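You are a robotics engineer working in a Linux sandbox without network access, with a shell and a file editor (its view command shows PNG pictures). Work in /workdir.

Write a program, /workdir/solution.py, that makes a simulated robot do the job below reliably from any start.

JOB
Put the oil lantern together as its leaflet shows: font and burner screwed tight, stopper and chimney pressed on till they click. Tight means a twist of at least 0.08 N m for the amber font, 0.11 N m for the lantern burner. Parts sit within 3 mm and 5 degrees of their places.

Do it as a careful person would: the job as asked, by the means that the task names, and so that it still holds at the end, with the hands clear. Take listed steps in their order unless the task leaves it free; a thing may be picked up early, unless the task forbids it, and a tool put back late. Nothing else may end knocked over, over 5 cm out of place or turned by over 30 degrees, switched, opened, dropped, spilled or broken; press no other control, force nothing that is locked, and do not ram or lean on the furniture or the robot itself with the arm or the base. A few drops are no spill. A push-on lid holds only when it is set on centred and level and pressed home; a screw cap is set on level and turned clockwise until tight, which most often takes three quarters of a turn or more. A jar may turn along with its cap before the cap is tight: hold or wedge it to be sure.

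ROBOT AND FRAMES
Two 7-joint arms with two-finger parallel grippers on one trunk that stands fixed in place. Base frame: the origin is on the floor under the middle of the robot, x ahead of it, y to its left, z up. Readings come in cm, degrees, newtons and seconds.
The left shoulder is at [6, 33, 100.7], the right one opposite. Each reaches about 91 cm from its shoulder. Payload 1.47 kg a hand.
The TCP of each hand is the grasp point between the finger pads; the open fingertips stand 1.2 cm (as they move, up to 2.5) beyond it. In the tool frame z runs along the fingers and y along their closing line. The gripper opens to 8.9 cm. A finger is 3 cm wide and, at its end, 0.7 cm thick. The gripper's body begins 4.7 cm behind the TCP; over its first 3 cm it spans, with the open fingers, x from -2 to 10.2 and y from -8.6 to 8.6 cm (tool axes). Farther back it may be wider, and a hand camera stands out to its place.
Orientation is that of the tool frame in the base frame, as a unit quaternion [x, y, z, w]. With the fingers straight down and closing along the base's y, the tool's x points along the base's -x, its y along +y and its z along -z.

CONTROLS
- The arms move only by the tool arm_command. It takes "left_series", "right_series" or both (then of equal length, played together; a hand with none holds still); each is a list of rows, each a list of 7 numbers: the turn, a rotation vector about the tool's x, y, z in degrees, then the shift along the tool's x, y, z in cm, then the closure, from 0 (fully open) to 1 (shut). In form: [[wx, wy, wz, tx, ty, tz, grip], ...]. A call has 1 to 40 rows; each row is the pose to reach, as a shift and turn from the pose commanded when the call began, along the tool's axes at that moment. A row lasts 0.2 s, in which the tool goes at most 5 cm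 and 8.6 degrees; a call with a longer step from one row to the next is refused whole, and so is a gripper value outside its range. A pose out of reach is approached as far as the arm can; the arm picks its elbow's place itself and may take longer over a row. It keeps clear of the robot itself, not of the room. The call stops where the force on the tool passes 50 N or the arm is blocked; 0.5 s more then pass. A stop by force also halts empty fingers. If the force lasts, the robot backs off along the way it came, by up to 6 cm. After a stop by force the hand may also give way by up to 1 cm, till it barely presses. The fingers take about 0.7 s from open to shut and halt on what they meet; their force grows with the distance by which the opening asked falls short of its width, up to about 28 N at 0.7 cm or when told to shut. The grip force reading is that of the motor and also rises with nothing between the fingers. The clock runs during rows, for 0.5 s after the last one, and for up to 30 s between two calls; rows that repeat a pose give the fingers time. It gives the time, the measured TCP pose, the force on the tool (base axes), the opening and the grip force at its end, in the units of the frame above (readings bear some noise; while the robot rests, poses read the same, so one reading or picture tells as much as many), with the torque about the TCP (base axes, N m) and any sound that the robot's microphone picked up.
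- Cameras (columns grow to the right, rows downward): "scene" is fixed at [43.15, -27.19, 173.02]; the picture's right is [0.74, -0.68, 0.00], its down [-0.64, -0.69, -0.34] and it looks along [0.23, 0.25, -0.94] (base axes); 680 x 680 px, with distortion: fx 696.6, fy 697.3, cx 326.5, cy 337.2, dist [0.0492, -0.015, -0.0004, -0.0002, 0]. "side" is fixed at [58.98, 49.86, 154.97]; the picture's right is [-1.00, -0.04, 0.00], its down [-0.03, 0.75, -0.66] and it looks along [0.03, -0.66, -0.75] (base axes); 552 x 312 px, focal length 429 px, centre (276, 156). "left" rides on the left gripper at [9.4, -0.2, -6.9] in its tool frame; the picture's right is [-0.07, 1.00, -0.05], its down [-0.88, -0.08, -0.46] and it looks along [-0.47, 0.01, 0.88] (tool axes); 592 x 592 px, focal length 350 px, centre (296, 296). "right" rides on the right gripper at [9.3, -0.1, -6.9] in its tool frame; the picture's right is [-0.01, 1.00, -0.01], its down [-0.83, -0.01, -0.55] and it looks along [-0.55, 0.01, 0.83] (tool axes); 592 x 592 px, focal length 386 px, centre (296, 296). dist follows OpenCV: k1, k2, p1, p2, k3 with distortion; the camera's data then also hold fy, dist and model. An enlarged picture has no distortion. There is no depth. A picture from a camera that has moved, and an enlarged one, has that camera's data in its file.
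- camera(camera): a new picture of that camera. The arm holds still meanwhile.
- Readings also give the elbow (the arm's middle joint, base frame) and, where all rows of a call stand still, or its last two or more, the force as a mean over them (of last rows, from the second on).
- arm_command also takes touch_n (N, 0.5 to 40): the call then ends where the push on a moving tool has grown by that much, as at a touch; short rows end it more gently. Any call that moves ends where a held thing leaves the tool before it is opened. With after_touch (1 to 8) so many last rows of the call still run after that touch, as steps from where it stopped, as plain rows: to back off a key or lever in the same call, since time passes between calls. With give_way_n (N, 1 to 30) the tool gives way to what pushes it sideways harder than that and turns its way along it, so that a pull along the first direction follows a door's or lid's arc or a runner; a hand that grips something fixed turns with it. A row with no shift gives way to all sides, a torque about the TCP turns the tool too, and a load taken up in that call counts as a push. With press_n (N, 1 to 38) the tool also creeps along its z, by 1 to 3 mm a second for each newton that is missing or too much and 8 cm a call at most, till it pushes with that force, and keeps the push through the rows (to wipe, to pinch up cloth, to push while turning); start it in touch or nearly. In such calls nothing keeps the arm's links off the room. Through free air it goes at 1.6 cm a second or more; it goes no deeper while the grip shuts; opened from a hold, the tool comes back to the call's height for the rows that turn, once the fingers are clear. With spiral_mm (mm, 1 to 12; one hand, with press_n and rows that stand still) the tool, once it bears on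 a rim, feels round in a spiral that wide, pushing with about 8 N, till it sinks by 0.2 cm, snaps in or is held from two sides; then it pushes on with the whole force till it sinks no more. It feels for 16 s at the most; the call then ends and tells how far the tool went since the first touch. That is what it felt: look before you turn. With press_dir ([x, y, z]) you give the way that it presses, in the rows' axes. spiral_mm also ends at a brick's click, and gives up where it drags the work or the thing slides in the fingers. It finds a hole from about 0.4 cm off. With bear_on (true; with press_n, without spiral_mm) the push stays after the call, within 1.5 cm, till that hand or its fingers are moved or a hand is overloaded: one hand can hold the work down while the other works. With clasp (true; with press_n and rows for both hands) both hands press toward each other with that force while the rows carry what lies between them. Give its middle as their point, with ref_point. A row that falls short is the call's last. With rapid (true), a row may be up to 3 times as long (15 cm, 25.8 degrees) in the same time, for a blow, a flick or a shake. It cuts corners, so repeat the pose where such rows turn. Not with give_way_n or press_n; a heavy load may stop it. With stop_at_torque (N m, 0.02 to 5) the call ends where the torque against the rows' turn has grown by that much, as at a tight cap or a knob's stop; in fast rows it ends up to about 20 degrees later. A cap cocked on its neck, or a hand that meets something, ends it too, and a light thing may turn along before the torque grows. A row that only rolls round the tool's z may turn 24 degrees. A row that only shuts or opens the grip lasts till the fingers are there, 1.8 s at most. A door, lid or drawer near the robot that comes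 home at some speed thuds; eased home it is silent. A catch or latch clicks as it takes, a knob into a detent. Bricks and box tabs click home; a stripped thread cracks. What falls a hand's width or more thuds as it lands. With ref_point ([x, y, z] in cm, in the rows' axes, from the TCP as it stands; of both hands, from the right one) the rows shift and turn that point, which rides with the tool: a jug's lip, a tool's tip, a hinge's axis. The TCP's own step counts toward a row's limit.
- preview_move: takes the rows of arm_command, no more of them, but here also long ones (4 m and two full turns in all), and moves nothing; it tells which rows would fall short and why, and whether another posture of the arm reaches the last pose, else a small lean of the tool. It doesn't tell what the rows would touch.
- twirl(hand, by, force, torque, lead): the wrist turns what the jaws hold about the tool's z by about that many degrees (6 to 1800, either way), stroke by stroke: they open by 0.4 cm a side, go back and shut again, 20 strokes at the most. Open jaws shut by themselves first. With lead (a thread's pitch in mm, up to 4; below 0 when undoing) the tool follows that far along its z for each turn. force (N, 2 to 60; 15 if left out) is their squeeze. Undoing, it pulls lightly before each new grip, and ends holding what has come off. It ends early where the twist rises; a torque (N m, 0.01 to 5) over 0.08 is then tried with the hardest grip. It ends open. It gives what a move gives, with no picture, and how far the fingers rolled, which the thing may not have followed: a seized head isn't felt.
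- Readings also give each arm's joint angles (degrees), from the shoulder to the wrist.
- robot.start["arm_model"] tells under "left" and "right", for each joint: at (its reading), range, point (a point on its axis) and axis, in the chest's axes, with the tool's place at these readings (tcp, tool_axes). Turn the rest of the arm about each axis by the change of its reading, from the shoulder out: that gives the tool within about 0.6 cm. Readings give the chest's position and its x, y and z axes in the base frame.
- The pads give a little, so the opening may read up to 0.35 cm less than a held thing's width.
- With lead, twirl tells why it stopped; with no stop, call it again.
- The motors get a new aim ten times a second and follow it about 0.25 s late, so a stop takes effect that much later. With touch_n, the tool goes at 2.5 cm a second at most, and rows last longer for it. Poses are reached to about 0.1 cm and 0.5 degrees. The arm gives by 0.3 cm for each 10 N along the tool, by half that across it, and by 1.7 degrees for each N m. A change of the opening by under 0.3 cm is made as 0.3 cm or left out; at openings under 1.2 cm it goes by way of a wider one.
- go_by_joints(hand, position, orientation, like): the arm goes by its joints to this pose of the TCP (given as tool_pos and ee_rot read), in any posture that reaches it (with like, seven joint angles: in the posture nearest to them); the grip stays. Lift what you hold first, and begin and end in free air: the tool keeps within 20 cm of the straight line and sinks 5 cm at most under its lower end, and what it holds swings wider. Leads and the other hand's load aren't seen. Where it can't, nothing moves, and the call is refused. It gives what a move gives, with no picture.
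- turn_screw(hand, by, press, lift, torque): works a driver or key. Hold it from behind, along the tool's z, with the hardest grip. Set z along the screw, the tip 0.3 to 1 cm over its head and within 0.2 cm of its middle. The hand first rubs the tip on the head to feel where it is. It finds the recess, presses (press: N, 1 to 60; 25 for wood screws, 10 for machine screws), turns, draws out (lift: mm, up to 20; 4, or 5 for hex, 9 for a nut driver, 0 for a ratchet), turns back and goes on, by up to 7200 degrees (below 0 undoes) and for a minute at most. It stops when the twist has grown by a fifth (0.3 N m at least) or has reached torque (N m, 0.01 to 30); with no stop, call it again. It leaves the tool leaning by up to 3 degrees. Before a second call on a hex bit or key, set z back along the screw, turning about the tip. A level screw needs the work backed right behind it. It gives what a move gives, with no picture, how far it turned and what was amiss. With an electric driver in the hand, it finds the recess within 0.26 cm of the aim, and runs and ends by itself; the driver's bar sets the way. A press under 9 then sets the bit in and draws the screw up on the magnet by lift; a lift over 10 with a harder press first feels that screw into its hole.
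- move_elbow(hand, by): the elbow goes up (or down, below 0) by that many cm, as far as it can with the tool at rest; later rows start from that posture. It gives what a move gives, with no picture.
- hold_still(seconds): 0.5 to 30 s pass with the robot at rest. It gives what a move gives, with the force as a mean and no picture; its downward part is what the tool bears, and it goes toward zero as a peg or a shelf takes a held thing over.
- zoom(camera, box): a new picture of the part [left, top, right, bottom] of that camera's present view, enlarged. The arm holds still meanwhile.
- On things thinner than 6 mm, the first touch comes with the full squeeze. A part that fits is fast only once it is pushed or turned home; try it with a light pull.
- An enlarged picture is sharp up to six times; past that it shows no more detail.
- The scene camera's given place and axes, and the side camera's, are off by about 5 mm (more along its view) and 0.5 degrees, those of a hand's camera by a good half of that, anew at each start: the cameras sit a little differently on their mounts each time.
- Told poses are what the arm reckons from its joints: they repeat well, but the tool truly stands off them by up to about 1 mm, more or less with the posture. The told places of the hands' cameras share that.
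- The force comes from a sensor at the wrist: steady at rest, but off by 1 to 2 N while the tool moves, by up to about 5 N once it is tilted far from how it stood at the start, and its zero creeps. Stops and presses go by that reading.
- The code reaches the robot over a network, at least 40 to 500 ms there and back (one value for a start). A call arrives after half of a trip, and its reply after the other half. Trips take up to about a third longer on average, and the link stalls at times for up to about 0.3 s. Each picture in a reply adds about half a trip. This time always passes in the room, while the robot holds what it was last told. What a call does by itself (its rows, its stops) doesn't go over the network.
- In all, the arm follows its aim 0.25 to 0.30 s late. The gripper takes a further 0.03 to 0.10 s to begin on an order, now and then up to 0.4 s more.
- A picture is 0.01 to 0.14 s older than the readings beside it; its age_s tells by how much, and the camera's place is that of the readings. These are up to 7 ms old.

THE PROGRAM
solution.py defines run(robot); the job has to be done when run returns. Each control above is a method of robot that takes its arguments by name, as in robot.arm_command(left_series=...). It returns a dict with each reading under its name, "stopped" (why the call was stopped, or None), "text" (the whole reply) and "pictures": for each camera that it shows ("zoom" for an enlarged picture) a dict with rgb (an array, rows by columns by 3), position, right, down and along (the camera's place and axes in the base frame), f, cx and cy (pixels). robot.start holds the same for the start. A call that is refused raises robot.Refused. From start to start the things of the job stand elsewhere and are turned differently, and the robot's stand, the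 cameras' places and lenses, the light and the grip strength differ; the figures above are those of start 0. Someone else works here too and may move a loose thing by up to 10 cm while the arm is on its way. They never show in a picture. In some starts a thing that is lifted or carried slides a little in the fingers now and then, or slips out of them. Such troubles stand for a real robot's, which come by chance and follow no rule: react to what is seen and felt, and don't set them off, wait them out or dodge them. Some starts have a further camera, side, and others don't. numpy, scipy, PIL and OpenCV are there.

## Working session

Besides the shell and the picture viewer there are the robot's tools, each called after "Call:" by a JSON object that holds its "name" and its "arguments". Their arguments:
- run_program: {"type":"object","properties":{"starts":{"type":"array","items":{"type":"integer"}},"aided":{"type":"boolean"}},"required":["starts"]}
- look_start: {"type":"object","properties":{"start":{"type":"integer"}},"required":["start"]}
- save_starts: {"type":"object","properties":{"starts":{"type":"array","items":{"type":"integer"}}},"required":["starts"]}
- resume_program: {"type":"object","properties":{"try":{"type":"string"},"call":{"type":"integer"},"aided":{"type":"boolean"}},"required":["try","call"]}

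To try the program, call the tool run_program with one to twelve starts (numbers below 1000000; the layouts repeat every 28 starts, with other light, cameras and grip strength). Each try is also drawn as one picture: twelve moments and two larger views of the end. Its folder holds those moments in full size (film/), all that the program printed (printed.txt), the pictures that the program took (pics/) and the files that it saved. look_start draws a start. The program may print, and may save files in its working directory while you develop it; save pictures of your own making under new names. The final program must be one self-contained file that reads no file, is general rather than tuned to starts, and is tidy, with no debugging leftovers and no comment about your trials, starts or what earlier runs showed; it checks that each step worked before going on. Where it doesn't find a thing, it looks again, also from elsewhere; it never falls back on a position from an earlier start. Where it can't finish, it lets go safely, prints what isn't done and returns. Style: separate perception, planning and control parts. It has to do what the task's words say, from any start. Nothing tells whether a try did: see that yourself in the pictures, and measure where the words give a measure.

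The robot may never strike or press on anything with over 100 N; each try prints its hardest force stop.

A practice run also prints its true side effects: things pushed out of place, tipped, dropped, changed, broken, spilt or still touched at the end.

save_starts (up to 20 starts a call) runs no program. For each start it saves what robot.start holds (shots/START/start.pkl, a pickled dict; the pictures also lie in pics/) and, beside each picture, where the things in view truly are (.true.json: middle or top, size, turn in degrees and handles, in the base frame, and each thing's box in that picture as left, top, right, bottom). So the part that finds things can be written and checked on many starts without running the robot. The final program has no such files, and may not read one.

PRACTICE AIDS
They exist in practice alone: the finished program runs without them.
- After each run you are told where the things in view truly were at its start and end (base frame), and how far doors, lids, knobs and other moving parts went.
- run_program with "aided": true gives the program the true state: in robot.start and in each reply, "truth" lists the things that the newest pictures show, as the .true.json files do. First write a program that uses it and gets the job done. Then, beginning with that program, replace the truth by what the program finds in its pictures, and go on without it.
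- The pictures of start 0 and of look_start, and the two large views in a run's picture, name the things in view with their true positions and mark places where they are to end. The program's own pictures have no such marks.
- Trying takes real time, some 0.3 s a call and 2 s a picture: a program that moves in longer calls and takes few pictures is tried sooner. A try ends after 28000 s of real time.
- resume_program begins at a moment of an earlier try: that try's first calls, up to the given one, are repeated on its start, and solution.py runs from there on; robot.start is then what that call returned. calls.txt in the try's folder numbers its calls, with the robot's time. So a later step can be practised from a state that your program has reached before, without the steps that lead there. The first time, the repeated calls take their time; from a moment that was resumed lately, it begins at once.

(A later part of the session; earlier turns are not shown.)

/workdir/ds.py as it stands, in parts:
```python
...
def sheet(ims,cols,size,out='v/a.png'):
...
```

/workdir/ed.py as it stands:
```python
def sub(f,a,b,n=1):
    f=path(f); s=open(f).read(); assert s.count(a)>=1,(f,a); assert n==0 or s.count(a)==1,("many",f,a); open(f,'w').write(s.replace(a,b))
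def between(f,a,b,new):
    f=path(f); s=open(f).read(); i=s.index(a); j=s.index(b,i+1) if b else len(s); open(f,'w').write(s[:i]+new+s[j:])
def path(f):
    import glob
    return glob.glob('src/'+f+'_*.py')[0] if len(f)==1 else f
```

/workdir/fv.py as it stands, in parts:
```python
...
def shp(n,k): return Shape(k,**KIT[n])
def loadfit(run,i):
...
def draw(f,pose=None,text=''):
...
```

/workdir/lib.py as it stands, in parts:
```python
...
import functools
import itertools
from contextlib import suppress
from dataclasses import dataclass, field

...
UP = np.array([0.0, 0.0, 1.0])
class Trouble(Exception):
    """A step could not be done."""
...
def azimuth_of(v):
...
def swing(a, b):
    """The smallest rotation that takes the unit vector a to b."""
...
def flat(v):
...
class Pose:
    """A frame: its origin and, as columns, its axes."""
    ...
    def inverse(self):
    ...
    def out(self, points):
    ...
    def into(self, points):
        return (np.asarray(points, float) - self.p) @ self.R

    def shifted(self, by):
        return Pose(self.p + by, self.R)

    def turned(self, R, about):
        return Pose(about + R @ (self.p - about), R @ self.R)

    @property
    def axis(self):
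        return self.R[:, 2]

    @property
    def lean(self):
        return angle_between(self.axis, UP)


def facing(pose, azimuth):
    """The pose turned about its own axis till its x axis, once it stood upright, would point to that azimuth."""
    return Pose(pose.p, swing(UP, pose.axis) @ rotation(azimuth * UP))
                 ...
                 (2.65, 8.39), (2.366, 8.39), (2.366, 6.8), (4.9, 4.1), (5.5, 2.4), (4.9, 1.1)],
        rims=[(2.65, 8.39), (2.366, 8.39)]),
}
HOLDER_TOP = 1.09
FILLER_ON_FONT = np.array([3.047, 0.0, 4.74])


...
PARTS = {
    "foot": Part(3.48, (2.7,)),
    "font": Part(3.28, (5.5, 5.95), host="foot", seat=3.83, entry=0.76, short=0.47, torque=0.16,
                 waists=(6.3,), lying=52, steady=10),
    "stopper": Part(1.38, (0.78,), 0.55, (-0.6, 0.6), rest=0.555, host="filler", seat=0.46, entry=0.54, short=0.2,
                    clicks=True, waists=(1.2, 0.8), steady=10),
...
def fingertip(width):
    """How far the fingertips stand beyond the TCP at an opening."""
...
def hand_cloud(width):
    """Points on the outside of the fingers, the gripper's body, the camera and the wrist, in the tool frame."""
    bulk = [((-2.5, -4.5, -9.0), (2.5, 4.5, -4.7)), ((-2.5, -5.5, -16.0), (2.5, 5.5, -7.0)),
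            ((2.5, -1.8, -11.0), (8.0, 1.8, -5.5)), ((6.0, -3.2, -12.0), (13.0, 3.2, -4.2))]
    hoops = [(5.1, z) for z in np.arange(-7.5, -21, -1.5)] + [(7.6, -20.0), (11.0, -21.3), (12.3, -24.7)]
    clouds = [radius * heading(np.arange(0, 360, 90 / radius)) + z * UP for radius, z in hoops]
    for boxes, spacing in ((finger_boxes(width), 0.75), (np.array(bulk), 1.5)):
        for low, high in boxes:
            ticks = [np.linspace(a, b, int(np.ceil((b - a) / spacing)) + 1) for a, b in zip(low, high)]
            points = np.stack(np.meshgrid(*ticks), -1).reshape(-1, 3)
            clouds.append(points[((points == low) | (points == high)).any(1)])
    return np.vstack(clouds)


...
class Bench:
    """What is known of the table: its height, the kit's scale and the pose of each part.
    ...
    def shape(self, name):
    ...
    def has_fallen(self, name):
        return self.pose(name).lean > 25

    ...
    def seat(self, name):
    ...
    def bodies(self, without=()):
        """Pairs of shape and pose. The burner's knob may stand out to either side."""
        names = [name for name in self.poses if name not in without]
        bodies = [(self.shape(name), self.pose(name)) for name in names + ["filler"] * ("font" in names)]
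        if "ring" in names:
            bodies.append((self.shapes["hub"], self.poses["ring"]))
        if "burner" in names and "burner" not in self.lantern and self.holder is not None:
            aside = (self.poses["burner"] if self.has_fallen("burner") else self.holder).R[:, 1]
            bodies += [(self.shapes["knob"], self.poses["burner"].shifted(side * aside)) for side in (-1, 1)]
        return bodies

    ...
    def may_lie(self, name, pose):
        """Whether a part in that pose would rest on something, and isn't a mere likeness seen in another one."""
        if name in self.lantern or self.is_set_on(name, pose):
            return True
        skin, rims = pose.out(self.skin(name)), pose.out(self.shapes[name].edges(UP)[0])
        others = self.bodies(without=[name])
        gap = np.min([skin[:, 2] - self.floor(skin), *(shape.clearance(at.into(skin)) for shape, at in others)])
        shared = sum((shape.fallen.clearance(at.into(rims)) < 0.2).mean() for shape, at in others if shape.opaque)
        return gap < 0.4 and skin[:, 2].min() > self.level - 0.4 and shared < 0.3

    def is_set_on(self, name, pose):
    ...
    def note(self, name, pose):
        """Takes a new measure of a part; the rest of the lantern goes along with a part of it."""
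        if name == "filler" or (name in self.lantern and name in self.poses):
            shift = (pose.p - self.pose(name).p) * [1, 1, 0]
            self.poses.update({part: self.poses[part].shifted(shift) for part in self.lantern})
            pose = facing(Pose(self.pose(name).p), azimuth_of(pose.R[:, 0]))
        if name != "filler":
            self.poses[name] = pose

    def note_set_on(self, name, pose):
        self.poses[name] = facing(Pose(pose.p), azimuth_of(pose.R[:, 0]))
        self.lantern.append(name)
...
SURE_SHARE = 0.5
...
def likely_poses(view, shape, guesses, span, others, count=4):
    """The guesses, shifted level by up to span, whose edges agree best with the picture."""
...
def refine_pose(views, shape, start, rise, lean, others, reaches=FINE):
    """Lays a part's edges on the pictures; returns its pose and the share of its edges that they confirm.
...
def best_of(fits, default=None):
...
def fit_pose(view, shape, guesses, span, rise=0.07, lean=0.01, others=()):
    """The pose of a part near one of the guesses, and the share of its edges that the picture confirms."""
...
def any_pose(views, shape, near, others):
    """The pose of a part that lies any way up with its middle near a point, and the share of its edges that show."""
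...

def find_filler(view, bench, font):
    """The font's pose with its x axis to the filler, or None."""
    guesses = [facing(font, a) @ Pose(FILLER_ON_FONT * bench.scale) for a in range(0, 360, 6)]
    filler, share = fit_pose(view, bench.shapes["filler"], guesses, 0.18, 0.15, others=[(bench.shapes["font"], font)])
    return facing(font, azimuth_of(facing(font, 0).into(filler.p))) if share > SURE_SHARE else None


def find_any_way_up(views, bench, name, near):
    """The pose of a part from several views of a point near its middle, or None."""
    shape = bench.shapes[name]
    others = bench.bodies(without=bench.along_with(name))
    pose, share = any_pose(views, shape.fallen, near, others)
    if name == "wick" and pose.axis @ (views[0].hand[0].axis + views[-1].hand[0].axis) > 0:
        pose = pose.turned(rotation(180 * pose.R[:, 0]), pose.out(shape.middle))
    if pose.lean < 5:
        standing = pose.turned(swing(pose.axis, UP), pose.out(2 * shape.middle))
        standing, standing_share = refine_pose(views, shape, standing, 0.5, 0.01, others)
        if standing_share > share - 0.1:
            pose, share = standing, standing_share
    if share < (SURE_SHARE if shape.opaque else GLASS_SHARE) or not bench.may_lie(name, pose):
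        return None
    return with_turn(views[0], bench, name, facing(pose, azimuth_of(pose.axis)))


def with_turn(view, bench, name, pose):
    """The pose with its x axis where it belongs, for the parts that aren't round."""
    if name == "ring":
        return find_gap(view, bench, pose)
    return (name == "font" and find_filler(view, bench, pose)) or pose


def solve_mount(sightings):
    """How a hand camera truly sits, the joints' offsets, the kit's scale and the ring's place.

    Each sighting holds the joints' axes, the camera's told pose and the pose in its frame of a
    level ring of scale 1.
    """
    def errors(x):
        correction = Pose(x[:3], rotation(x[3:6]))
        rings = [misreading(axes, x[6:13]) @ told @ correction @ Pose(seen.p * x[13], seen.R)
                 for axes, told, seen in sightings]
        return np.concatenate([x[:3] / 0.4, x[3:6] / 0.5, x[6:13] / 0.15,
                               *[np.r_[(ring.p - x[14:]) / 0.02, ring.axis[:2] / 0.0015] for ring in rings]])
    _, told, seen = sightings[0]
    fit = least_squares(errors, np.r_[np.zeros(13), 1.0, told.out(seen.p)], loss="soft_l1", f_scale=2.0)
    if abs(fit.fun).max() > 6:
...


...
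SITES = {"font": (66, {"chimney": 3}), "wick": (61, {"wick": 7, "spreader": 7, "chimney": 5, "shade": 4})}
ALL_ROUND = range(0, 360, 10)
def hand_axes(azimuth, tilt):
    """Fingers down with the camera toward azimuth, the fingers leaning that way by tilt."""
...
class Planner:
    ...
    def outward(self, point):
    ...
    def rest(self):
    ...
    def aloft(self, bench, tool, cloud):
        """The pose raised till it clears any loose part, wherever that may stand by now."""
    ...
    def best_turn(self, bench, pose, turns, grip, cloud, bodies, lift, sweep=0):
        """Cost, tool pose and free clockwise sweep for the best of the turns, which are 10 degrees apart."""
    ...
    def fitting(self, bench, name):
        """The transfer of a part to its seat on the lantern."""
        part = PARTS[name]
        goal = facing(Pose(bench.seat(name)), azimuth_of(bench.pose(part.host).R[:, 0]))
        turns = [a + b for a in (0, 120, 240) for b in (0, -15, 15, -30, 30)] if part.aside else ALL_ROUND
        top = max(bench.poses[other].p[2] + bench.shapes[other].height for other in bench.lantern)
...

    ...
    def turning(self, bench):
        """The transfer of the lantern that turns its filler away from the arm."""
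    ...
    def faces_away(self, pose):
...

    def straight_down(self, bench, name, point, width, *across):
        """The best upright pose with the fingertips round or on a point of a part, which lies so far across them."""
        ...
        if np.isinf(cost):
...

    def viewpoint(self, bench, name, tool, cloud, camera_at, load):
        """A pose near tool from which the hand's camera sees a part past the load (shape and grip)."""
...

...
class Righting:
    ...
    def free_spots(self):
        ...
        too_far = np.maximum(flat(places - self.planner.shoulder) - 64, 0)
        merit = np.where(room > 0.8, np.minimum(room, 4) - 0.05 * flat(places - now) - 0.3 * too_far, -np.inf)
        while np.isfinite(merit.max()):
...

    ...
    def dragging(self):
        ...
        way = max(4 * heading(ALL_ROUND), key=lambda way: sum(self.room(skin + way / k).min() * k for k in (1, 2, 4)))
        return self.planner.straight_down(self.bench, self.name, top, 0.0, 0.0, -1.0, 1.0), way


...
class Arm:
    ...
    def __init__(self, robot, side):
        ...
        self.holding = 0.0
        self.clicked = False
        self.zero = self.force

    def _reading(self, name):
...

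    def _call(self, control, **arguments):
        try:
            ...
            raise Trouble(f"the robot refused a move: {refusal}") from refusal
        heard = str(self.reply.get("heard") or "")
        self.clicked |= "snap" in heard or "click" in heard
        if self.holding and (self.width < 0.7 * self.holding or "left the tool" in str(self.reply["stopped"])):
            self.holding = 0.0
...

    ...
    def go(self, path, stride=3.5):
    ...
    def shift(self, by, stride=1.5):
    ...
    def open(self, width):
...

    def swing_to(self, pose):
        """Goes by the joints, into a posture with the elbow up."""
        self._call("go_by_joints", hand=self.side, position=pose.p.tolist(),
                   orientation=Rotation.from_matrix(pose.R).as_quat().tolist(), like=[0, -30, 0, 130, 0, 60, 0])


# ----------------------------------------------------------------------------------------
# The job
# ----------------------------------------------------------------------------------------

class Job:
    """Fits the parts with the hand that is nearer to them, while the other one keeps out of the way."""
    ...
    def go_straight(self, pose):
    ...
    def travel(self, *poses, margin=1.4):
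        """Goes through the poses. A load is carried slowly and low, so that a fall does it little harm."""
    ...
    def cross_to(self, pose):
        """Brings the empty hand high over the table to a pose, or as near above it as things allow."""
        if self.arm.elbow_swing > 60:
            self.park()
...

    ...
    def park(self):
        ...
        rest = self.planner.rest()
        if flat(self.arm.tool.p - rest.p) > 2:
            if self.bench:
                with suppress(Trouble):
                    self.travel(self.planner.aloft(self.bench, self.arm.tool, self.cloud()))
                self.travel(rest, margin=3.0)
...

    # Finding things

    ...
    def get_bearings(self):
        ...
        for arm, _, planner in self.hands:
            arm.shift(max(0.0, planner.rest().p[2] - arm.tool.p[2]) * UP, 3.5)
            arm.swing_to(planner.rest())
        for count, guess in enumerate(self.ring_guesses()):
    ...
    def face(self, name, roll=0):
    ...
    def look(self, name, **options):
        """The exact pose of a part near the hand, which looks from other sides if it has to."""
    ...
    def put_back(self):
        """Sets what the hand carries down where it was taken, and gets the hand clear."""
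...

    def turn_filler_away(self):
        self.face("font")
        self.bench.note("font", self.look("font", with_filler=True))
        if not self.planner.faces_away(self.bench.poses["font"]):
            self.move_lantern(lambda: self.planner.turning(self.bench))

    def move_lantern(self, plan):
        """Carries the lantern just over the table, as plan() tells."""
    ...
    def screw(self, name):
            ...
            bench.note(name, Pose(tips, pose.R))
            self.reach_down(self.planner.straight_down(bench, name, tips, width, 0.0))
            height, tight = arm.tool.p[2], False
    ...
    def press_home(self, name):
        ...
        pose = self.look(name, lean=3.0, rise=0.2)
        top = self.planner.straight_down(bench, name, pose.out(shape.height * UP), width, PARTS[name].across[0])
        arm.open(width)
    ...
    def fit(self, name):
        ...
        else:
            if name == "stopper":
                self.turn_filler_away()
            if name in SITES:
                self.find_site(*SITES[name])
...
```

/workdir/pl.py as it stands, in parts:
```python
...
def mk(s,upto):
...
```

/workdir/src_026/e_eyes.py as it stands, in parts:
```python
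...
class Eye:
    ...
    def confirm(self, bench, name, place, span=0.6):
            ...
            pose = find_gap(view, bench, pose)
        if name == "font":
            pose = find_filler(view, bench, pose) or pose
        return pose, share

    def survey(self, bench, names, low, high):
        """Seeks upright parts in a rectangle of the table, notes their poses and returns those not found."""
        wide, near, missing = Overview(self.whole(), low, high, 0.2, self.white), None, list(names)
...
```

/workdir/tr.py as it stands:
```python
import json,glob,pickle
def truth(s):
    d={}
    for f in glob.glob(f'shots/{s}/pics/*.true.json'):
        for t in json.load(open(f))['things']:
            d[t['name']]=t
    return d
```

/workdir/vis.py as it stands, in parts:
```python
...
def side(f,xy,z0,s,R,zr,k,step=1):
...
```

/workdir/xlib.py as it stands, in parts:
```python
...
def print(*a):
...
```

```bash
cd /workdir
python3 - <<'E'
from ed import *
# hand, knob
sub('b','hoops = [(5.1, z) for z in np.arange(-7.5, -21, -1.5)]','hoops = [(5.6, z) for z in np.arange(-8.1, -21, -1.5)]')
sub('b','''"""Pairs of shape and pose. The burner's knob may stand out to either side."""''','''"""Pairs of shape and pose. The burner's knob faces the robot, or after a fall either side."""''')
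sub('b','''            aside = (self.poses["burner"] if self.has_fallen("burner") else self.holder).R[:, 1]
            bodies += [(self.shapes["knob"], self.poses["burner"].shifted(side * aside)) for side in (-1, 1)]
''','''            burner, front = self.poses["burner"], self.holder.R[:, 1] * np.sign(self.holder.inverse().p[1])
            sides = [burner.R[:, 1], -burner.R[:, 1]] if self.has_fallen("burner") else [front]
            bodies += [(self.shapes["knob"], burner.shifted(side)) for side in sides]
''')
sub('b','''        rims=[(2.65, 8.39), (2.366, 8.39)]),''','''        rims=[(2.65, 8.39), (2.366, 8.39)], flanks=[[(2.65, 7.0), (2.65, 8.39)]]),''')
# filler's turn
sub('b','''        if name != "filler":
            self.poses[name] = pose
''','''        if name != "filler":
            self.poses[name] = pose
        if name == "font" and "stopper" in self.lantern:
            self.poses["stopper"] = Pose(self.seat("stopper"))
''')
between('e','def find_filler(','def find_any_way_up','''def find_filler(view, bench, font):
    """The font's pose with its x axis to the filler, which may have the stopper in it; or None."""
    name, height = ("stopper", PARTS["stopper"].seat) if "stopper" in bench.lantern else ("filler", 0.0)
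    guesses = [facing(font, a) @ Pose((FILLER_ON_FONT + height * UP) * bench.scale) for a in range(0, 360, 6)]
    filler, share = fit_pose(view, bench.shapes[name], guesses, 0.18, 0.15, others=[(bench.shapes["font"], font)])
    return facing(font, azimuth_of(facing(font, 0).into(filler.p))) if share > SURE_SHARE else None


''')
between('e','    if pose.lean < 5:\n        standing =','    if share < (SURE_SHARE if','''    guesses = [Pose(near - shape.middle), pose.turned(swing(pose.axis, UP), pose.out(2 * shape.middle))]
    standing, standing_share = best_of(refine_pose(views, shape, start, 0.5, 0.01, others)
                                       for start in likely_poses(views[0], shape, guesses, 1.0, others))
    if standing_share > max(SURE_SHARE, share - 0.1 * (pose.lean < 5)):
        pose, share = standing, standing_share
''')
sub('b','''        if name in self.lantern or self.is_set_on(name, pose):
            return True
''','''        if pose.lean > FALLEN and not PARTS[name].waists:
            return False
        if name in self.lantern or self.is_set_on(name, pose):
            return True
''')
sub('b','return self.pose(name).lean > 25','return self.pose(name).lean > FALLEN')
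sub('b','HOLDER_TOP = 1.09\n','HOLDER_TOP = 1.09\nFALLEN = 25\n')
sub('f','for b in (0, -15, 15, -30, 30)] if part.aside','for b in (0, 12, 25)] if part.aside')
sub('f','''        """The transfer of a part to its seat on the lantern."""
''','''        """The transfer of a part to its seat. The ring may follow the burner clockwise, and must miss the stopper."""
''')
between('h','    def turn_filler_away(','    def move_lantern','')
between('h','            if name == "stopper":\n                self.turn_filler_away','            if name in SITES','''            if name in ("stopper", "ring"):
                self.face("font")
                bench.note("font", self.look("font", with_filler=True))
            if name == "stopper" and not self.planner.faces_away(bench.poses["font"]):
                self.move_lantern(lambda: self.planner.turning(bench))
''')
# fingertips
between('f','    def straight_down(','    def viewpoint','''    def fingertips_at(self, bench, name, point, width, *holds):
        """The best pose with the fingertips round or on a point of a part; holds are (place across them, tilt)."""
        cloud, bodies = hand_cloud(width), bench.bodies(without=[name])
        for across, tilt in holds:
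            hold = Pose(np.array([across, 0, fingertip(width)]), hand_axes(0, tilt).T)
            cost, tool, _ = self.best_turn(bench, Pose(point), ALL_ROUND, hold, cloud, bodies, 1.0)
            if np.isfinite(cost):
                return tool
        raise Trouble(f"the fingertips can't get at the {name}")

''')
sub('f','''        return self.planner.straight_down(self.bench, self.name, top, 0.0, 0.0, -1.0, 1.0), way''','''        holds = (0.0, 0), (-1.0, 0), (1.0, 0), (-1.4, 12), (-1.4, 24)
        return self.planner.fingertips_at(self.bench, self.name, top, 0.0, *holds), way''')
sub('h','straight_down(bench, name, tips, width, 0.0))','fingertips_at(bench, name, tips, width, (0.0, 0)))')
sub('h','straight_down(bench, name, pose.out(shape.height * UP), width, PARTS[name].across[0])','fingertips_at(bench, name, pose.out(shape.height * UP), width, (PARTS[name].across[0], 0))')
sub('f','np.minimum(room, 4)','np.minimum(room, 6)')
# posture
between('g','    @property\n    def elbow_swing','    def _call','''    @property
    def bent_back(self):
        return self._reading("joint angles")[5] < 0

    @property
    def contorted(self):
        """Whether the elbow has swung far aside, or the wrist is bent back or turned over."""
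        angles = abs(self._reading("joint angles"))
        return angles[2] > 60 or angles[4] > 100 or self.bent_back

''')
sub('g','''        heard = str(self.reply.get("heard") or "")
        self.clicked |= "snap" in heard or "click" in heard
''','''        for sound in re.findall("snap|click|pop", str(self.reply.get("heard"))):
            self.loosened |= sound == "pop" and not self.clicked
            self.clicked = sound != "pop"
''')
sub('g','        self.clicked = False\n','        self.clicked = False\n        self.loosened = False\n')
sub('a','import itertools\n','import itertools\nimport re\n')
between('g','    def swing_to',None,'''    def swing_to(self, pose):
        """Rises to the height of a pose and goes there by the joints, into a posture with the elbow up."""
        if pose.p[2] - self.tool.p[2] > 1:
            self.shift((pose.p[2] - self.tool.p[2]) * UP, 3.5)
        for ahead, higher in itertools.product((0, 8, 14), (0, 4, 8)):
            with suppress(Trouble):
                self._call("go_by_joints", hand=self.side, position=(pose.p + [ahead, 0, higher]).tolist(),
                           orientation=Rotation.from_matrix(pose.R).as_quat().tolist(), like=[0, -30, 0, 130, 0, 60, 0])
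                break
        self.go([pose])
''')
sub('h','''            arm.shift(max(0.0, planner.rest().p[2] - arm.tool.p[2]) * UP, 3.5)
''','')
sub('h','if self.arm.elbow_swing > 60:','if self.arm.contorted:')
between('h','        if flat(self.arm.tool.p - rest.p) > 2:','    # Finding things','''        if flat(self.arm.tool.p - rest.p) < 2:
            return
        if not self.bench:
            self.go_straight(rest)
        else:
            with suppress(Trouble):
                self.travel(self.planner.aloft(self.bench, self.arm.tool, self.cloud()))
            if not self.arm.bent_back:
                self.travel(rest, margin=3.0)
        self.arm.swing_to(rest)

''')
sub('h','''        if self.bench:
            with suppress(Trouble):
                self.put_back()''','''        if self.arm.loosened:
            print("Not done: a part that had clicked home was heard to come loose.")
        if self.bench:
            with suppress(Trouble):
                self.put_back()''')
E
./build; cat > nf.py <<'E'
from pl import *
def one(s):
    o=''
    for n in list(PARTS)[1:]:
        b,P=mk(s,n)
        if n=='ring':
            c=[]
            for a in (-80,-40,0,40,80):
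                b.poses['font']=facing(b.poses['font'],P.outward(b.poses['font'].p)+a); b.poses['ring']=facing(b.poses['ring'],s*37+a*.7); c.append(P.fitting(b,n).cost)
            o+=' r%d'%max(c); continue
        try: o+=' %d'%P.fitting(b,n).cost
        except Trouble: o+=' X'+n
    return '%d:'%s+o
with mp.Pool(2) as Q: print(' | '.join(Q.map(one,range(28))))
E
python3 nf.py; python3 - <<'E'
from fv import *
for run,i in (('028_start0',58),('028_start0',71),('028_start0',50),('028_start0',63),('027_start3',60)):
    f=loadfit(run,i); b=Bench(f['scale'],Pose(UP)); b.lantern+=['font','stopper']; font=f['pose']
    G=[facing(font,a)@Pose((FILLER_ON_FONT+.46*UP)*b.scale) for a in range(0,360,6)]
    p,s=fit_pose(f['view'],b.shapes['stopper'],G,.18,.15,others=[(b.shapes['font'],font)]); print(f['name'],f['by'],s,azimuth_of(p.p-font.p))
f,g=loadfit('028_start0',279),loadfit('028_start0',280); b=Bench(f['scale'],Pose(73.7*UP)); b.holder=Pose(UP); p=find_any_way_up([f['view'],g['view']],b,'shade',f['guesses'][0].p); print(p.p,p.lean)
q,s=any_pose([f['view'],g['view']],b.shapes['shade'].fallen,f['guesses'][0].p,[]); print(q.p,q.lean,s)
f['shape']=g['shape']=b.shapes['shade'].fallen; sheet([draw(f,p),draw(g,p),draw(loadfit('028_start0',58))],3,420)
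E
```

```text
0: 40 4 r3 4 10 0 0 0 | 1: 33 5 r2 4 12 0 0 5 | 2: 32 5 r6 4 11 0 0 5 | 3: 30 6 r2 6 12 0 0 5 | 4: 5 4 r5 4 8 0 0 25 | 5: 5 0 r3 4 9 0 0 10 | 6: 44 4 r5 4 8 0 0 5 | 7: 27 5 r4 4 8 0 0 5 | 8: 5 4 r3 5 11 1 0 13 | 9: 35 10 r3 4 8 0 0 5 | 10: 26 9 r4 5 9 0 0 5 | 11: 27 3 r3 4 11 0 0 5 | 12: 5 3 r3 8 10 0 0 15 | 13: 40 8 r7 7 12 0 0 5 | 14: 34 15 r5 9 10 0 0 6 | 15: 21 4 r4 6 10 0 0 0 | 16: 37 3 r2 7 12 0 0 4 | 17: 4 3 r4 6 10 0 0 25 | 18: 25 5 r5 7 16 0 0 3 | 19: 27 6 r4 4 11 0 0 5 | 20: 10 5 r3 5 11 0 0 4 | 21: 23 4 r6 5 10 0 0 5 | 22: 31 3 r4 4 10 0 0 4 | 23: 16 4 r3 6 9 0 0 5 | 24: 20 5 r4 7 12 0 0 1 | 25: 5 5 r4 4 9 0 0 15 | 26: 42 15 r4 9 7 0 0 5 | 27: 19 2 r3 7 13 0 0 0
font locate 0.6028229594230652 86.6894479336554
font locate 0.6223747730255127 86.67473393260136
font confirm 0.6897375583648682 85.87476279970609
font confirm 0.6737102270126343 85.88137798215755
font locate 0.6104238629341125 -52.30779053871788
[ 71.406 -25.483  73.655] 5.5271541311878114e-05
[ 71.89  -25.317  73.643] 3.396652382439481 0.43246400356292725
```

View /workdir/v/a.png

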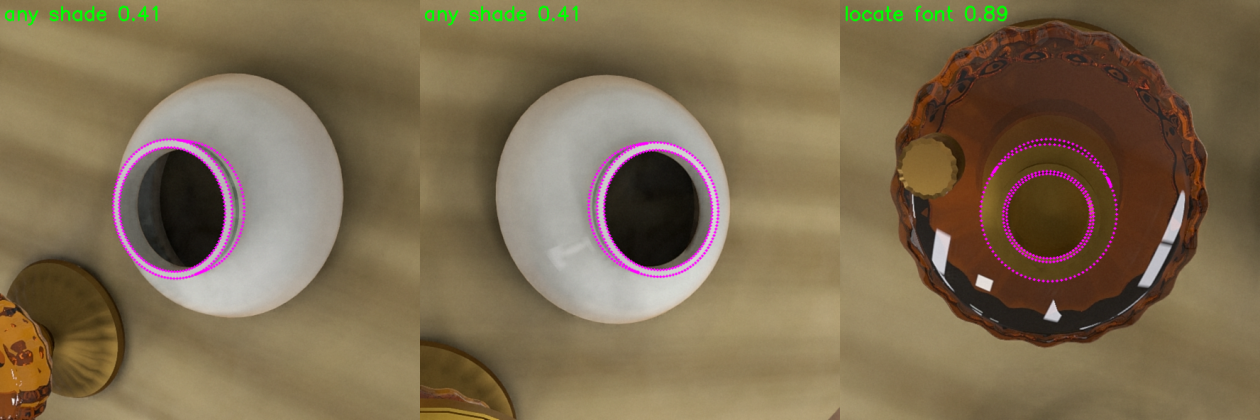

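```bash
cd /workdir && python3 - <<'E'
from ed import *
sub('b',', flanks=[[(2.65, 7.0), (2.65, 8.39)]]),','),')
between('e','    return (name == "font" and find_filler','def solve_mount','''    if name == "font":
        return find_filler(view, bench, pose) or facing(pose, azimuth_of(bench.poses.get(name, pose).R[:, 0]))
    return pose


''')
between('h','            if name in ("stopper", "ring"):','            if name in SITES','''            if name == "stopper":
                self.turn_filler_away()
''')
sub('h','''    def move_lantern(self, plan):''','''    def turn_filler_away(self):
        self.face("font")
        self.bench.note("font", self.look("font", with_filler=True))
        if not self.planner.faces_away(self.bench.poses["font"]):
            self.move_lantern(lambda: self.planner.turning(self.bench))

    def move_lantern(self, plan):''')
E
./build; cat > shs.py <<'E'
import re,glob,collections,sys,numpy as np
D=collections.defaultdict(list)
for f in glob.glob('runs/%s*/log.txt'%sys.argv[1]):
    for m in re.finditer(r'fit\[\d+\] (\w+) (\w+) share ([\d.]+)',open(f).read()): D[m.group(1),m.group(2)].append(float(m.group(3)))
for k in sorted(D):
    v=np.sort(D[k]); print(*k,len(v),'low',(v<.35).sum(),' '.join('%d'%(100*x) for x in v[v>=.35][:9]),'med %.2f'%np.median(v))
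E
python3 shs.py '02[12368]'; python3 - <<'E'
from fv import *
for i in (279,291,303):
    f,g=loadfit('028_start0',i),loadfit('028_start0',i+1); sh=shp('shade',f['scale'])
    print([refine_pose([v['view']],sh,Pose(np.array([71.406,-25.483,73.655])),.1,.01,[])[1] for v in (f,g)])
E
```

```text
confirm burner 715 low 616 38 39 41 42 75 76 76 76 78 med 0.11
confirm chimney 210 low 86 48 98 98 98 98 98 98 98 99 med 0.99
confirm font 161 low 74 77 77 78 79 79 79 80 80 80 med 0.80
confirm foot 143 low 80 52 53 56 62 65 66 70 70 70 med 0.14
confirm ring 378 low 244 64 65 66 66 66 66 66 66 66 med 0.09
confirm shade 189 low 56 68 68 68 68 68 77 82 82 82 med 0.85
confirm spreader 140 low 15 41 45 45 46 46 46 47 48 77 med 0.91
confirm stopper 193 low 80 35 36 37 38 39 39 39 40 40 med 0.46
confirm wick 130 low 18 89 89 89 91 91 91 92 92 92 med 0.96
find_filler filler 432 low 76 37 38 48 68 71 71 71 71 73 med 0.84
held burner 42 low 0 44 47 47 86 86 87 87 88 88 med 0.90
held chimney 42 low 1 89 90 90 90 90 91 91 91 91 med 0.93
held font 50 low 0 45 70 87 87 88 88 88 89 90 med 0.92
held ring 49 low 3 35 42 72 72 75 76 76 77 77 med 0.82
held shade 39 low 0 85 88 88 89 89 89 89 89 90 med 0.91
held spreader 41 low 0 79 81 82 82 82 82 83 83 83 med 0.86
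held stopper 49 low 0 65 66 68 70 70 71 71 71 72 med 0.76
held wick 43 low 0 67 74 74 74 83 84 85 88 88 med 0.90
locate burner 344 low 0 37 37 37 37 39 39 40 40 41 med 0.91
locate chimney 119 low 0 92 94 94 94 95 95 95 95 97 med 0.99
locate filler 45 low 0 87 90 90 90 91 92 92 94 94 med 0.97
locate font 369 low 17 62 63 63 64 64 66 67 67 68 med 0.90
locate foot 121 low 20 73 74 75 76 78 78 78 79 79 med 0.85
locate ring 170 low 13 59 60 60 61 61 61 64 70 71 med 0.82
locate shade 85 low 4 56 57 57 59 60 60 60 60 60 med 0.69
locate spreader 90 low 0 78 79 83 83 83 83 84 85 85 med 0.91
locate stopper 157 low 4 57 66 66 66 66 67 67 69 70 med 0.83
locate wick 89 low 0 71 79 82 86 88 88 88 89 89 med 0.93
sight_ring ring 566 low 0 70 70 71 71 72 72 72 72 72 med 0.85
[0.9507028460502625, 0.8960029482841492]
[0.9364416599273682, 0.9036714434623718]
[0.9461126923561096, 0.9009195566177368]
```

```bash
cd /workdir; ./build inj "SEED=1; SPAN=(.05,.5); INJ=dict(stopper=.7,font=.4,ring=.4,chimney=.8,shade=.6)"
```

```text
(no output)
```

Call:
{"name": "run_program", "arguments": {"starts": [2,3,4,6,8,11,15,17], "aided": true}}

```text
start 2: the program ran to its end; ended at 1067 s after 631 calls; force stops 0; side effects: none; picture: runs/029_start2/film.png
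truly, at the start (base frame, cm): lantern foot middle [71.2, -3.3, 75.8], turned -110.0 degrees; shade ring middle [53.4, 8.9, 75.4], turned -137.0 degrees; round wick middle [68.5, 20.3, 75.7], turned -68.0 degrees; flame spreader middle [66.4, 18.3, 75.1], turned 42.0 degrees; opal shade middle [47.9, -15.6, 77.7], turned -141.0 degrees; amber font middle [83.6, 15.8, 77.1], turned 114.0 degrees; filler stopper middle [76.7, 29.0, 74.7], turned -146.0 degrees; lantern burner middle [72.7, 25.4, 76.6], turned -136.0 degrees; glass chimney middle [45.4, 2.0, 80.1], turned 119.0 degrees; lantern leaflet middle [81.2, -20.8, 87.0], turned -137.0 degrees
truly, at the end (base frame, cm): lantern foot middle [58.7, 1.9, 75.8], turned -123.0 degrees; shade ring middle [58.6, 1.9, 86.3], turned -164.0 degrees; round wick middle [58.6, 1.9, 87.9], turned -123.0 degrees; flame spreader middle [58.6, 1.9, 89.4], turned 16.0 degrees; opal shade middle [58.6, 2.0, 91.7], turned -126.0 degrees; amber font middle [58.7, 1.9, 81.1], turned -26.0 degrees; filler stopper middle [61.5, 0.6, 83.7], turned -166.0 degrees; lantern burner middle [59.0, 1.7, 86.6], turned 56.0 degrees; glass chimney middle [58.7, 1.9, 93.5], turned 130.0 degrees

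start 3: the program ran to its end; ended at 1698 s after 709 calls; force stops 0; side effects: oil chimney broken; picture: runs/029_start3/film.png
truly, at the start (base frame, cm): lantern foot middle [70.1, -11.6, 76.0], turned -71.0 degrees; shade ring middle [54.6, -12.3, 75.5], turned -109.0 degrees; round wick middle [58.7, 6.6, 75.9], turned 134.0 degrees; flame spreader middle [57.7, 2.2, 75.3], turned -1.0 degrees; opal shade middle [77.2, -31.3, 77.8], turned -98.0 degrees; amber font middle [74.2, 7.1, 77.2], turned 140.0 degrees; filler stopper middle [59.1, 16.2, 75.0], turned 16.0 degrees; lantern burner middle [58.2, 11.1, 76.7], turned -96.0 degrees; glass chimney middle [57.7, -26.5, 80.0], turned -177.0 degrees; burner holder middle [58.4, 9.2, 74.2], turned -96.0 degrees; blue peg light middle [56.6, 28.6, 75.9], turned 149.0 degrees; red peg light middle [53.2, 30.5, 75.9], turned 149.0 degrees; red peg light middle [58.4, 31.5, 75.9], turned 149.0 degrees; yellow peg light middle [55.0, 33.5, 75.9], turned 149.0 degrees; yellow peg light middle [60.1, 34.5, 75.9], turned 149.0 degrees; red peg light middle [56.8, 36.5, 75.9], turned 149.0 degrees
truly, at the end (base frame, cm): lantern foot middle [64.0, -14.2, 76.0], turned -98.0 degrees; shade ring middle [64.0, -14.2, 85.9], turned -87.0 degrees; round wick middle [64.0, -14.2, 87.4], turned 125.0 degrees; flame spreader middle [64.0, -14.2, 88.8], turned -17.0 degrees; opal shade middle [77.2, -31.3, 77.8], turned -98.0 degrees; amber font middle [64.0, -14.2, 80.9], turned -58.0 degrees; filler stopper middle [65.6, -16.7, 83.4], turned -86.0 degrees; lantern burner middle [64.2, -14.6, 86.1], turned 22.0 degrees; glass chimney middle [-991.9, -672.0, -6004.7], turned 53.0 degrees;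 red peg light middle [53.2, 30.5, 75.9], turned 149.0 degrees; yellow peg light middle [55.0, 33.5, 75.9], turned 149.0 degrees; red peg light middle [56.8, 36.5, 75.9], turned 149.0 degrees; blue peg light middle [58.6, 39.5, 75.9], turned 149.0 degrees
Not done: the chimney is nowhere to be found. Still to be fitted: chimney, shade.

start 4: the program ran to its end; ended at 1298 s after 602 calls; force stops 0; side effects: none; picture: runs/029_start4/film.png
truly, at the start (base frame, cm): lantern foot middle [75.4, -13.8, 76.3], turned -112.0 degrees; shade ring middle [58.9, -14.1, 75.9], turned -114.0 degrees; round wick middle [58.2, 1.4, 76.2], turned 106.0 degrees; flame spreader middle [59.8, -3.1, 75.6], turned -118.0 degrees; opal shade middle [72.9, 10.5, 78.2], turned -103.0 degrees; amber font middle [68.4, -28.9, 77.6], turned -177.0 degrees; filler stopper middle [57.1, 11.2, 75.3], turned -5.0 degrees; lantern burner middle [57.7, 5.9, 77.1], turned -71.0 degrees; glass chimney middle [56.4, -28.7, 80.5], turned 161.0 degrees; red peg light middle [63.4, 25.0, 76.1], turned 176.0 degrees; burner holder middle [58.4, 4.1, 74.5], turned -79.0 degrees; yellow peg light middle [63.6, 28.3, 76.1], turned 176.0 degrees; blue peg light middle [67.1, 24.7, 76.1], turned 176.0 degrees; red peg light middle [63.8, 31.6, 76.1], turned 176.0 degrees; red peg light middle [67.3, 28.0, 76.1], turned 176.0 degrees; blue peg light middle [64.1, 34.9, 76.1], turned 176.0 degrees
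truly, at the end (base frame, cm): lantern foot middle [65.5, -19.1, 76.3], turned -88.0 degrees; shade ring middle [65.5, -19.1, 86.5], turned -161.0 degrees; round wick middle [65.5, -19.2, 88.2], turned 89.0 degrees; flame spreader middle [65.5, -19.2, 89.6], turned -135.0 degrees; opal shade middle [65.5, -19.1, 91.8], turned -122.0 degrees; amber font middle [65.5, -19.1, 81.4], turned -38.0 degrees; filler stopper middle [67.9, -21.0, 84.0], turned 155.0 degrees; lantern burner middle [65.2, -19.5, 86.8], turned -33.0 degrees; glass chimney middle [65.5, -19.1, 93.5], turned 173.0 degrees

start 6: the program ran to its end; ended at 1131 s after 609 calls; force stops 0; side effects: none; picture: runs/029_start6/film.png
truly, at the start (base frame, cm): lantern foot middle [73.1, -7.6, 76.0], turned -77.0 degrees; shade ring middle [58.9, -10.9, 75.6], turned -107.0 degrees; round wick middle [55.6, 4.2, 75.9], turned -143.0 degrees; flame spreader middle [55.8, -0.5, 75.4], turned 36.0 degrees; opal shade middle [72.3, -28.7, 77.9], turned -90.0 degrees; amber font middle [76.8, 10.6, 77.3], turned 144.0 degrees; filler stopper middle [56.5, 14.1, 75.0], turned 14.0 degrees; lantern burner middle [55.9, 8.8, 76.8], turned -93.0 degrees; glass chimney middle [61.2, -22.4, 80.3], turned 152.0 degrees; burner holder middle [56.2, 6.8, 74.2], turned -93.0 degrees; red peg light middle [59.2, 23.1, 76.0], turned 129.0 degrees; blue peg light middle [61.7, 19.9, 76.0], turned 129.0 degrees; yellow peg light middle [62.0, 25.4, 76.0], turned 129.0 degrees; red peg light middle [64.5, 22.2, 76.0], turned 129.0 degrees; red peg light middle [64.8, 27.7, 76.0], turned 129.0 degrees; yellow peg light middle [67.3, 24.5, 76.0], turned 129.0 degrees
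truly, at the end (base frame, cm): lantern foot middle [62.6, -10.0, 76.0], turned 154.0 degrees; shade ring middle [62.6, -10.0, 86.3], turned -92.0 degrees; round wick middle [62.6, -10.1, 87.9], turned -161.0 degrees; flame spreader middle [55.8, -0.5, 75.4], turned 36.0 degrees; opal shade middle [72.3, -28.7, 77.9], turned -90.0 degrees; amber font middle [62.6, -10.0, 81.2], turned 58.0 degrees; filler stopper middle [64.2, -7.4, 83.7], turned 31.0 degrees; lantern burner middle [62.2, -10.0, 86.6], turned -89.0 degrees; glass chimney middle [61.2, -22.4, 80.3], turned 151.0 degrees
Not done: the fingers met something on their way down. Still to be fitted: spreader, chimney, shade.

start 8: the program ran to its end; ended at 3462 s after 1242 calls; force stops 0; side effects: none; picture: runs/029_start8/film.png
truly, at the start (base frame, cm): lantern foot middle [75.8, -12.3, 76.7], turned -112.0 degrees; shade ring middle [57.0, -12.3, 76.2], turned -88.0 degrees; round wick middle [55.3, 3.6, 76.6], turned 61.0 degrees; flame spreader middle [56.5, 0.0, 76.0], turned 107.0 degrees; opal shade middle [70.9, 4.2, 78.5], turned -122.0 degrees; amber font middle [74.3, -32.9, 77.9], turned 150.0 degrees; filler stopper middle [56.6, 14.2, 75.6], turned 122.0 degrees; lantern burner middle [56.2, 9.0, 77.4], turned -91.0 degrees; glass chimney middle [53.7, -23.2, 80.8], turned 170.0 degrees; burner holder middle [56.6, 7.1, 74.9], turned -91.0 degrees; yellow peg light middle [60.6, 32.8, 76.4], turned -129.0 degrees; blue peg light middle [63.1, 30.8, 76.4], turned -129.0 degrees; red peg light middle [65.5, 28.8, 76.4], turned -129.0 degrees; red peg light middle [62.8, 35.6, 76.4], turned -129.0 degrees; yellow peg light middle [68.0, 26.8, 76.4],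 turned -129.0 degrees; blue peg light middle [65.3, 33.6, 76.4], turned -129.0 degrees
truly, at the end (base frame, cm): lantern foot middle [66.6, -27.4, 76.7], turned -125.0 degrees; shade ring middle [66.6, -27.4, 86.7], turned -121.0 degrees; round wick middle [66.6, -27.4, 88.3], turned 14.0 degrees; flame spreader middle [66.6, -27.4, 89.7], turned 70.0 degrees; opal shade middle [66.6, -27.5, 91.8], turned -145.0 degrees; amber font middle [66.6, -27.4, 81.7], turned 20.0 degrees; filler stopper middle [69.4, -26.4, 84.2], turned -169.0 degrees; lantern burner middle [66.7, -27.8, 87.0], turned 21.0 degrees; glass chimney middle [66.6, -27.4, 93.5], turned 163.0 degrees

start 11: the program ran to its end; ended at 1406 s after 586 calls; force stops 0; side effects: none; picture: runs/029_start11/film.png
truly, at the start (base frame, cm): lantern foot middle [74.8, -6.3, 76.2], turned -73.0 degrees; shade ring middle [61.4, -8.3, 75.8], turned -78.0 degrees; round wick middle [56.7, 5.1, 76.2], turned 146.0 degrees; flame spreader middle [58.2, 1.5, 75.6], turned -97.0 degrees; opal shade middle [73.5, -23.2, 78.2], turned -68.0 degrees; amber font middle [71.0, 10.1, 77.5], turned 167.0 degrees; filler stopper middle [56.4, 16.0, 75.2], turned 37.0 degrees; lantern burner middle [56.7, 10.6, 77.0], turned -68.0 degrees; glass chimney middle [54.0, -18.1, 80.5], turned -164.0 degrees; burner holder middle [57.3, 8.7, 74.4], turned -83.0 degrees; red peg light middle [55.1, 33.2, 76.2], turned 146.0 degrees; blue peg light middle [58.5, 31.0, 76.2], turned 146.0 degrees; yellow peg light middle [57.1, 36.2, 76.2], turned 146.0 degrees; lantern leaflet middle [95.9, -14.1, 86.4], turned -72.0 degrees; red peg light middle [60.5, 33.9, 76.2], turned 146.0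 degrees
truly, at the end (base frame, cm): lantern foot middle [63.0, -10.4, 76.2], turned -153.0 degrees; shade ring middle [62.9, -10.4, 86.5], turned -95.0 degrees; round wick middle [63.0, -10.4, 88.1], turned 118.0 degrees; flame spreader middle [63.0, -10.4, 89.6], turned -105.0 degrees; opal shade middle [62.9, -10.4, 91.8], turned -41.0 degrees; amber font middle [63.0, -10.4, 81.4], turned 57.0 degrees; filler stopper middle [64.6, -7.9, 83.9], turned -52.0 degrees; lantern burner middle [62.6, -10.3, 86.8], turned -113.0 degrees; glass chimney middle [63.0, -10.4, 93.6], turned -161.0 degrees; red peg light middle [55.1, 33.2, 76.2], turned 146.0 degrees; yellow peg light middle [57.1, 36.2, 76.2], turned 146.0 degrees; red peg light middle [59.1, 39.2, 76.2], turned 146.0 degrees

start 15: the program ran to its end; ended at 1615 s after 698 calls; force stops 0; side effects: oil chimney broken; picture: runs/029_start15/film.png
truly, at the start (base frame, cm): lantern foot middle [70.9, -12.2, 77.1], turned -74.0 degrees; shade ring middle [56.9, -18.0, 76.6], turned -91.0 degrees; round wick middle [61.0, -0.5, 77.0], turned 144.0 degrees; flame spreader middle [61.0, -5.0, 76.4], turned 1.0 degrees; opal shade middle [69.8, -30.1, 78.9], turned -115.0 degrees; amber font middle [74.8, -0.1, 78.3], turned -175.0 degrees; filler stopper middle [58.3, 9.1, 76.0], turned -52.0 degrees; lantern burner middle [58.9, 3.7, 77.8], turned -52.0 degrees; glass chimney middle [54.0, -28.6, 81.2], turned 176.0 degrees; red peg light middle [59.7, 20.1, 76.9], turned 148.0 degrees; blue peg light middle [63.0, 18.1, 76.9], turned 148.0 degrees; burner holder middle [59.6, 2.0, 75.3], turned -79.0 degrees; yellow peg light middle [61.5, 23.0, 76.9], turned 148.0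 degrees; red peg light middle [64.8, 21.0, 76.9], turned 148.0 degrees; red peg light middle [63.3, 26.0, 76.9], turned 148.0 degrees; yellow peg light middle [66.6, 24.0, 76.9], turned 148.0 degrees
truly, at the end (base frame, cm): lantern foot middle [61.0, -17.7, 77.1], turned -94.0 degrees; shade ring middle [61.0, -17.7, 87.1], turned -95.0 degrees; round wick middle [61.0, -17.7, 88.7], turned 126.0 degrees; flame spreader middle [60.9, -17.7, 90.1], turned -16.0 degrees; opal shade middle [69.8, -30.1, 78.9], turned -115.0 degrees; amber font middle [61.0, -17.7, 82.1], turned -67.0 degrees; filler stopper middle [62.2, -20.5, 84.6], turned 167.0 degrees; lantern burner middle [61.1, -18.1, 87.4], turned 13.0 degrees; glass chimney middle [-1032.9, -586.6, -5996.5], turned -81.0 degrees
Not done: the chimney is nowhere to be found. Still to be fitted: chimney, shade.

start 17: the program ran to its end; ended at 1436 s after 610 calls; force stops 0; side effects: none; picture: runs/029_start17/film.png
truly, at the start (base frame, cm): lantern foot middle [73.5, -17.9, 76.3], turned -116.0 degrees; shade ring middle [57.6, -17.2, 75.9], turned -113.0 degrees; round wick middle [56.5, -5.3, 76.2], turned 116.0 degrees; flame spreader middle [53.7, -7.2, 75.7], turned -88.0 degrees; opal shade middle [78.1, 1.3, 78.1], turned -121.0 degrees; amber font middle [72.5, -32.9, 77.5], turned 124.0 degrees; filler stopper middle [62.7, 3.5, 75.3], turned -109.0 degrees; lantern burner middle [59.1, -0.2, 77.0], turned -140.0 degrees; glass chimney middle [54.7, -29.8, 80.4], turned -154.0 degrees; burner holder middle [58.2, -1.8, 74.6], turned -130.0 degrees; yellow peg light middle [60.0, 24.2, 76.3], turned -144.0 degrees; blue peg light middle [62.1, 21.4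, 76.3], turned -144.0 degrees; red peg light middle [64.1, 18.5, 76.3], turned -144.0 degrees; yellow peg light middle [66.2, 15.6, 76.3], turned -144.0 degrees; red peg light middle [63.2, 26.5, 76.3], turned -144.0 degrees; red peg light middle [68.2, 12.8, 76.3], turned -144.0 degrees
truly, at the end (base frame, cm): lantern foot middle [65.6, -19.4, 76.3], turned -124.0 degrees; shade ring middle [65.6, -19.4, 86.2], turned -106.0 degrees; round wick middle [65.6, -19.4, 87.7], turned 97.0 degrees; flame spreader middle [65.6, -19.4, 89.1], turned -107.0 degrees; opal shade middle [65.6, -19.3, 91.2], turned -138.0 degrees; amber font middle [65.6, -19.4, 81.3], turned 43.0 degrees; filler stopper middle [67.7, -17.4, 83.7], turned 49.0 degrees; lantern burner middle [65.9, -19.5, 86.4], turned 71.0 degrees; glass chimney middle [65.6, -19.4, 92.9], turned -153.0 degrees
```

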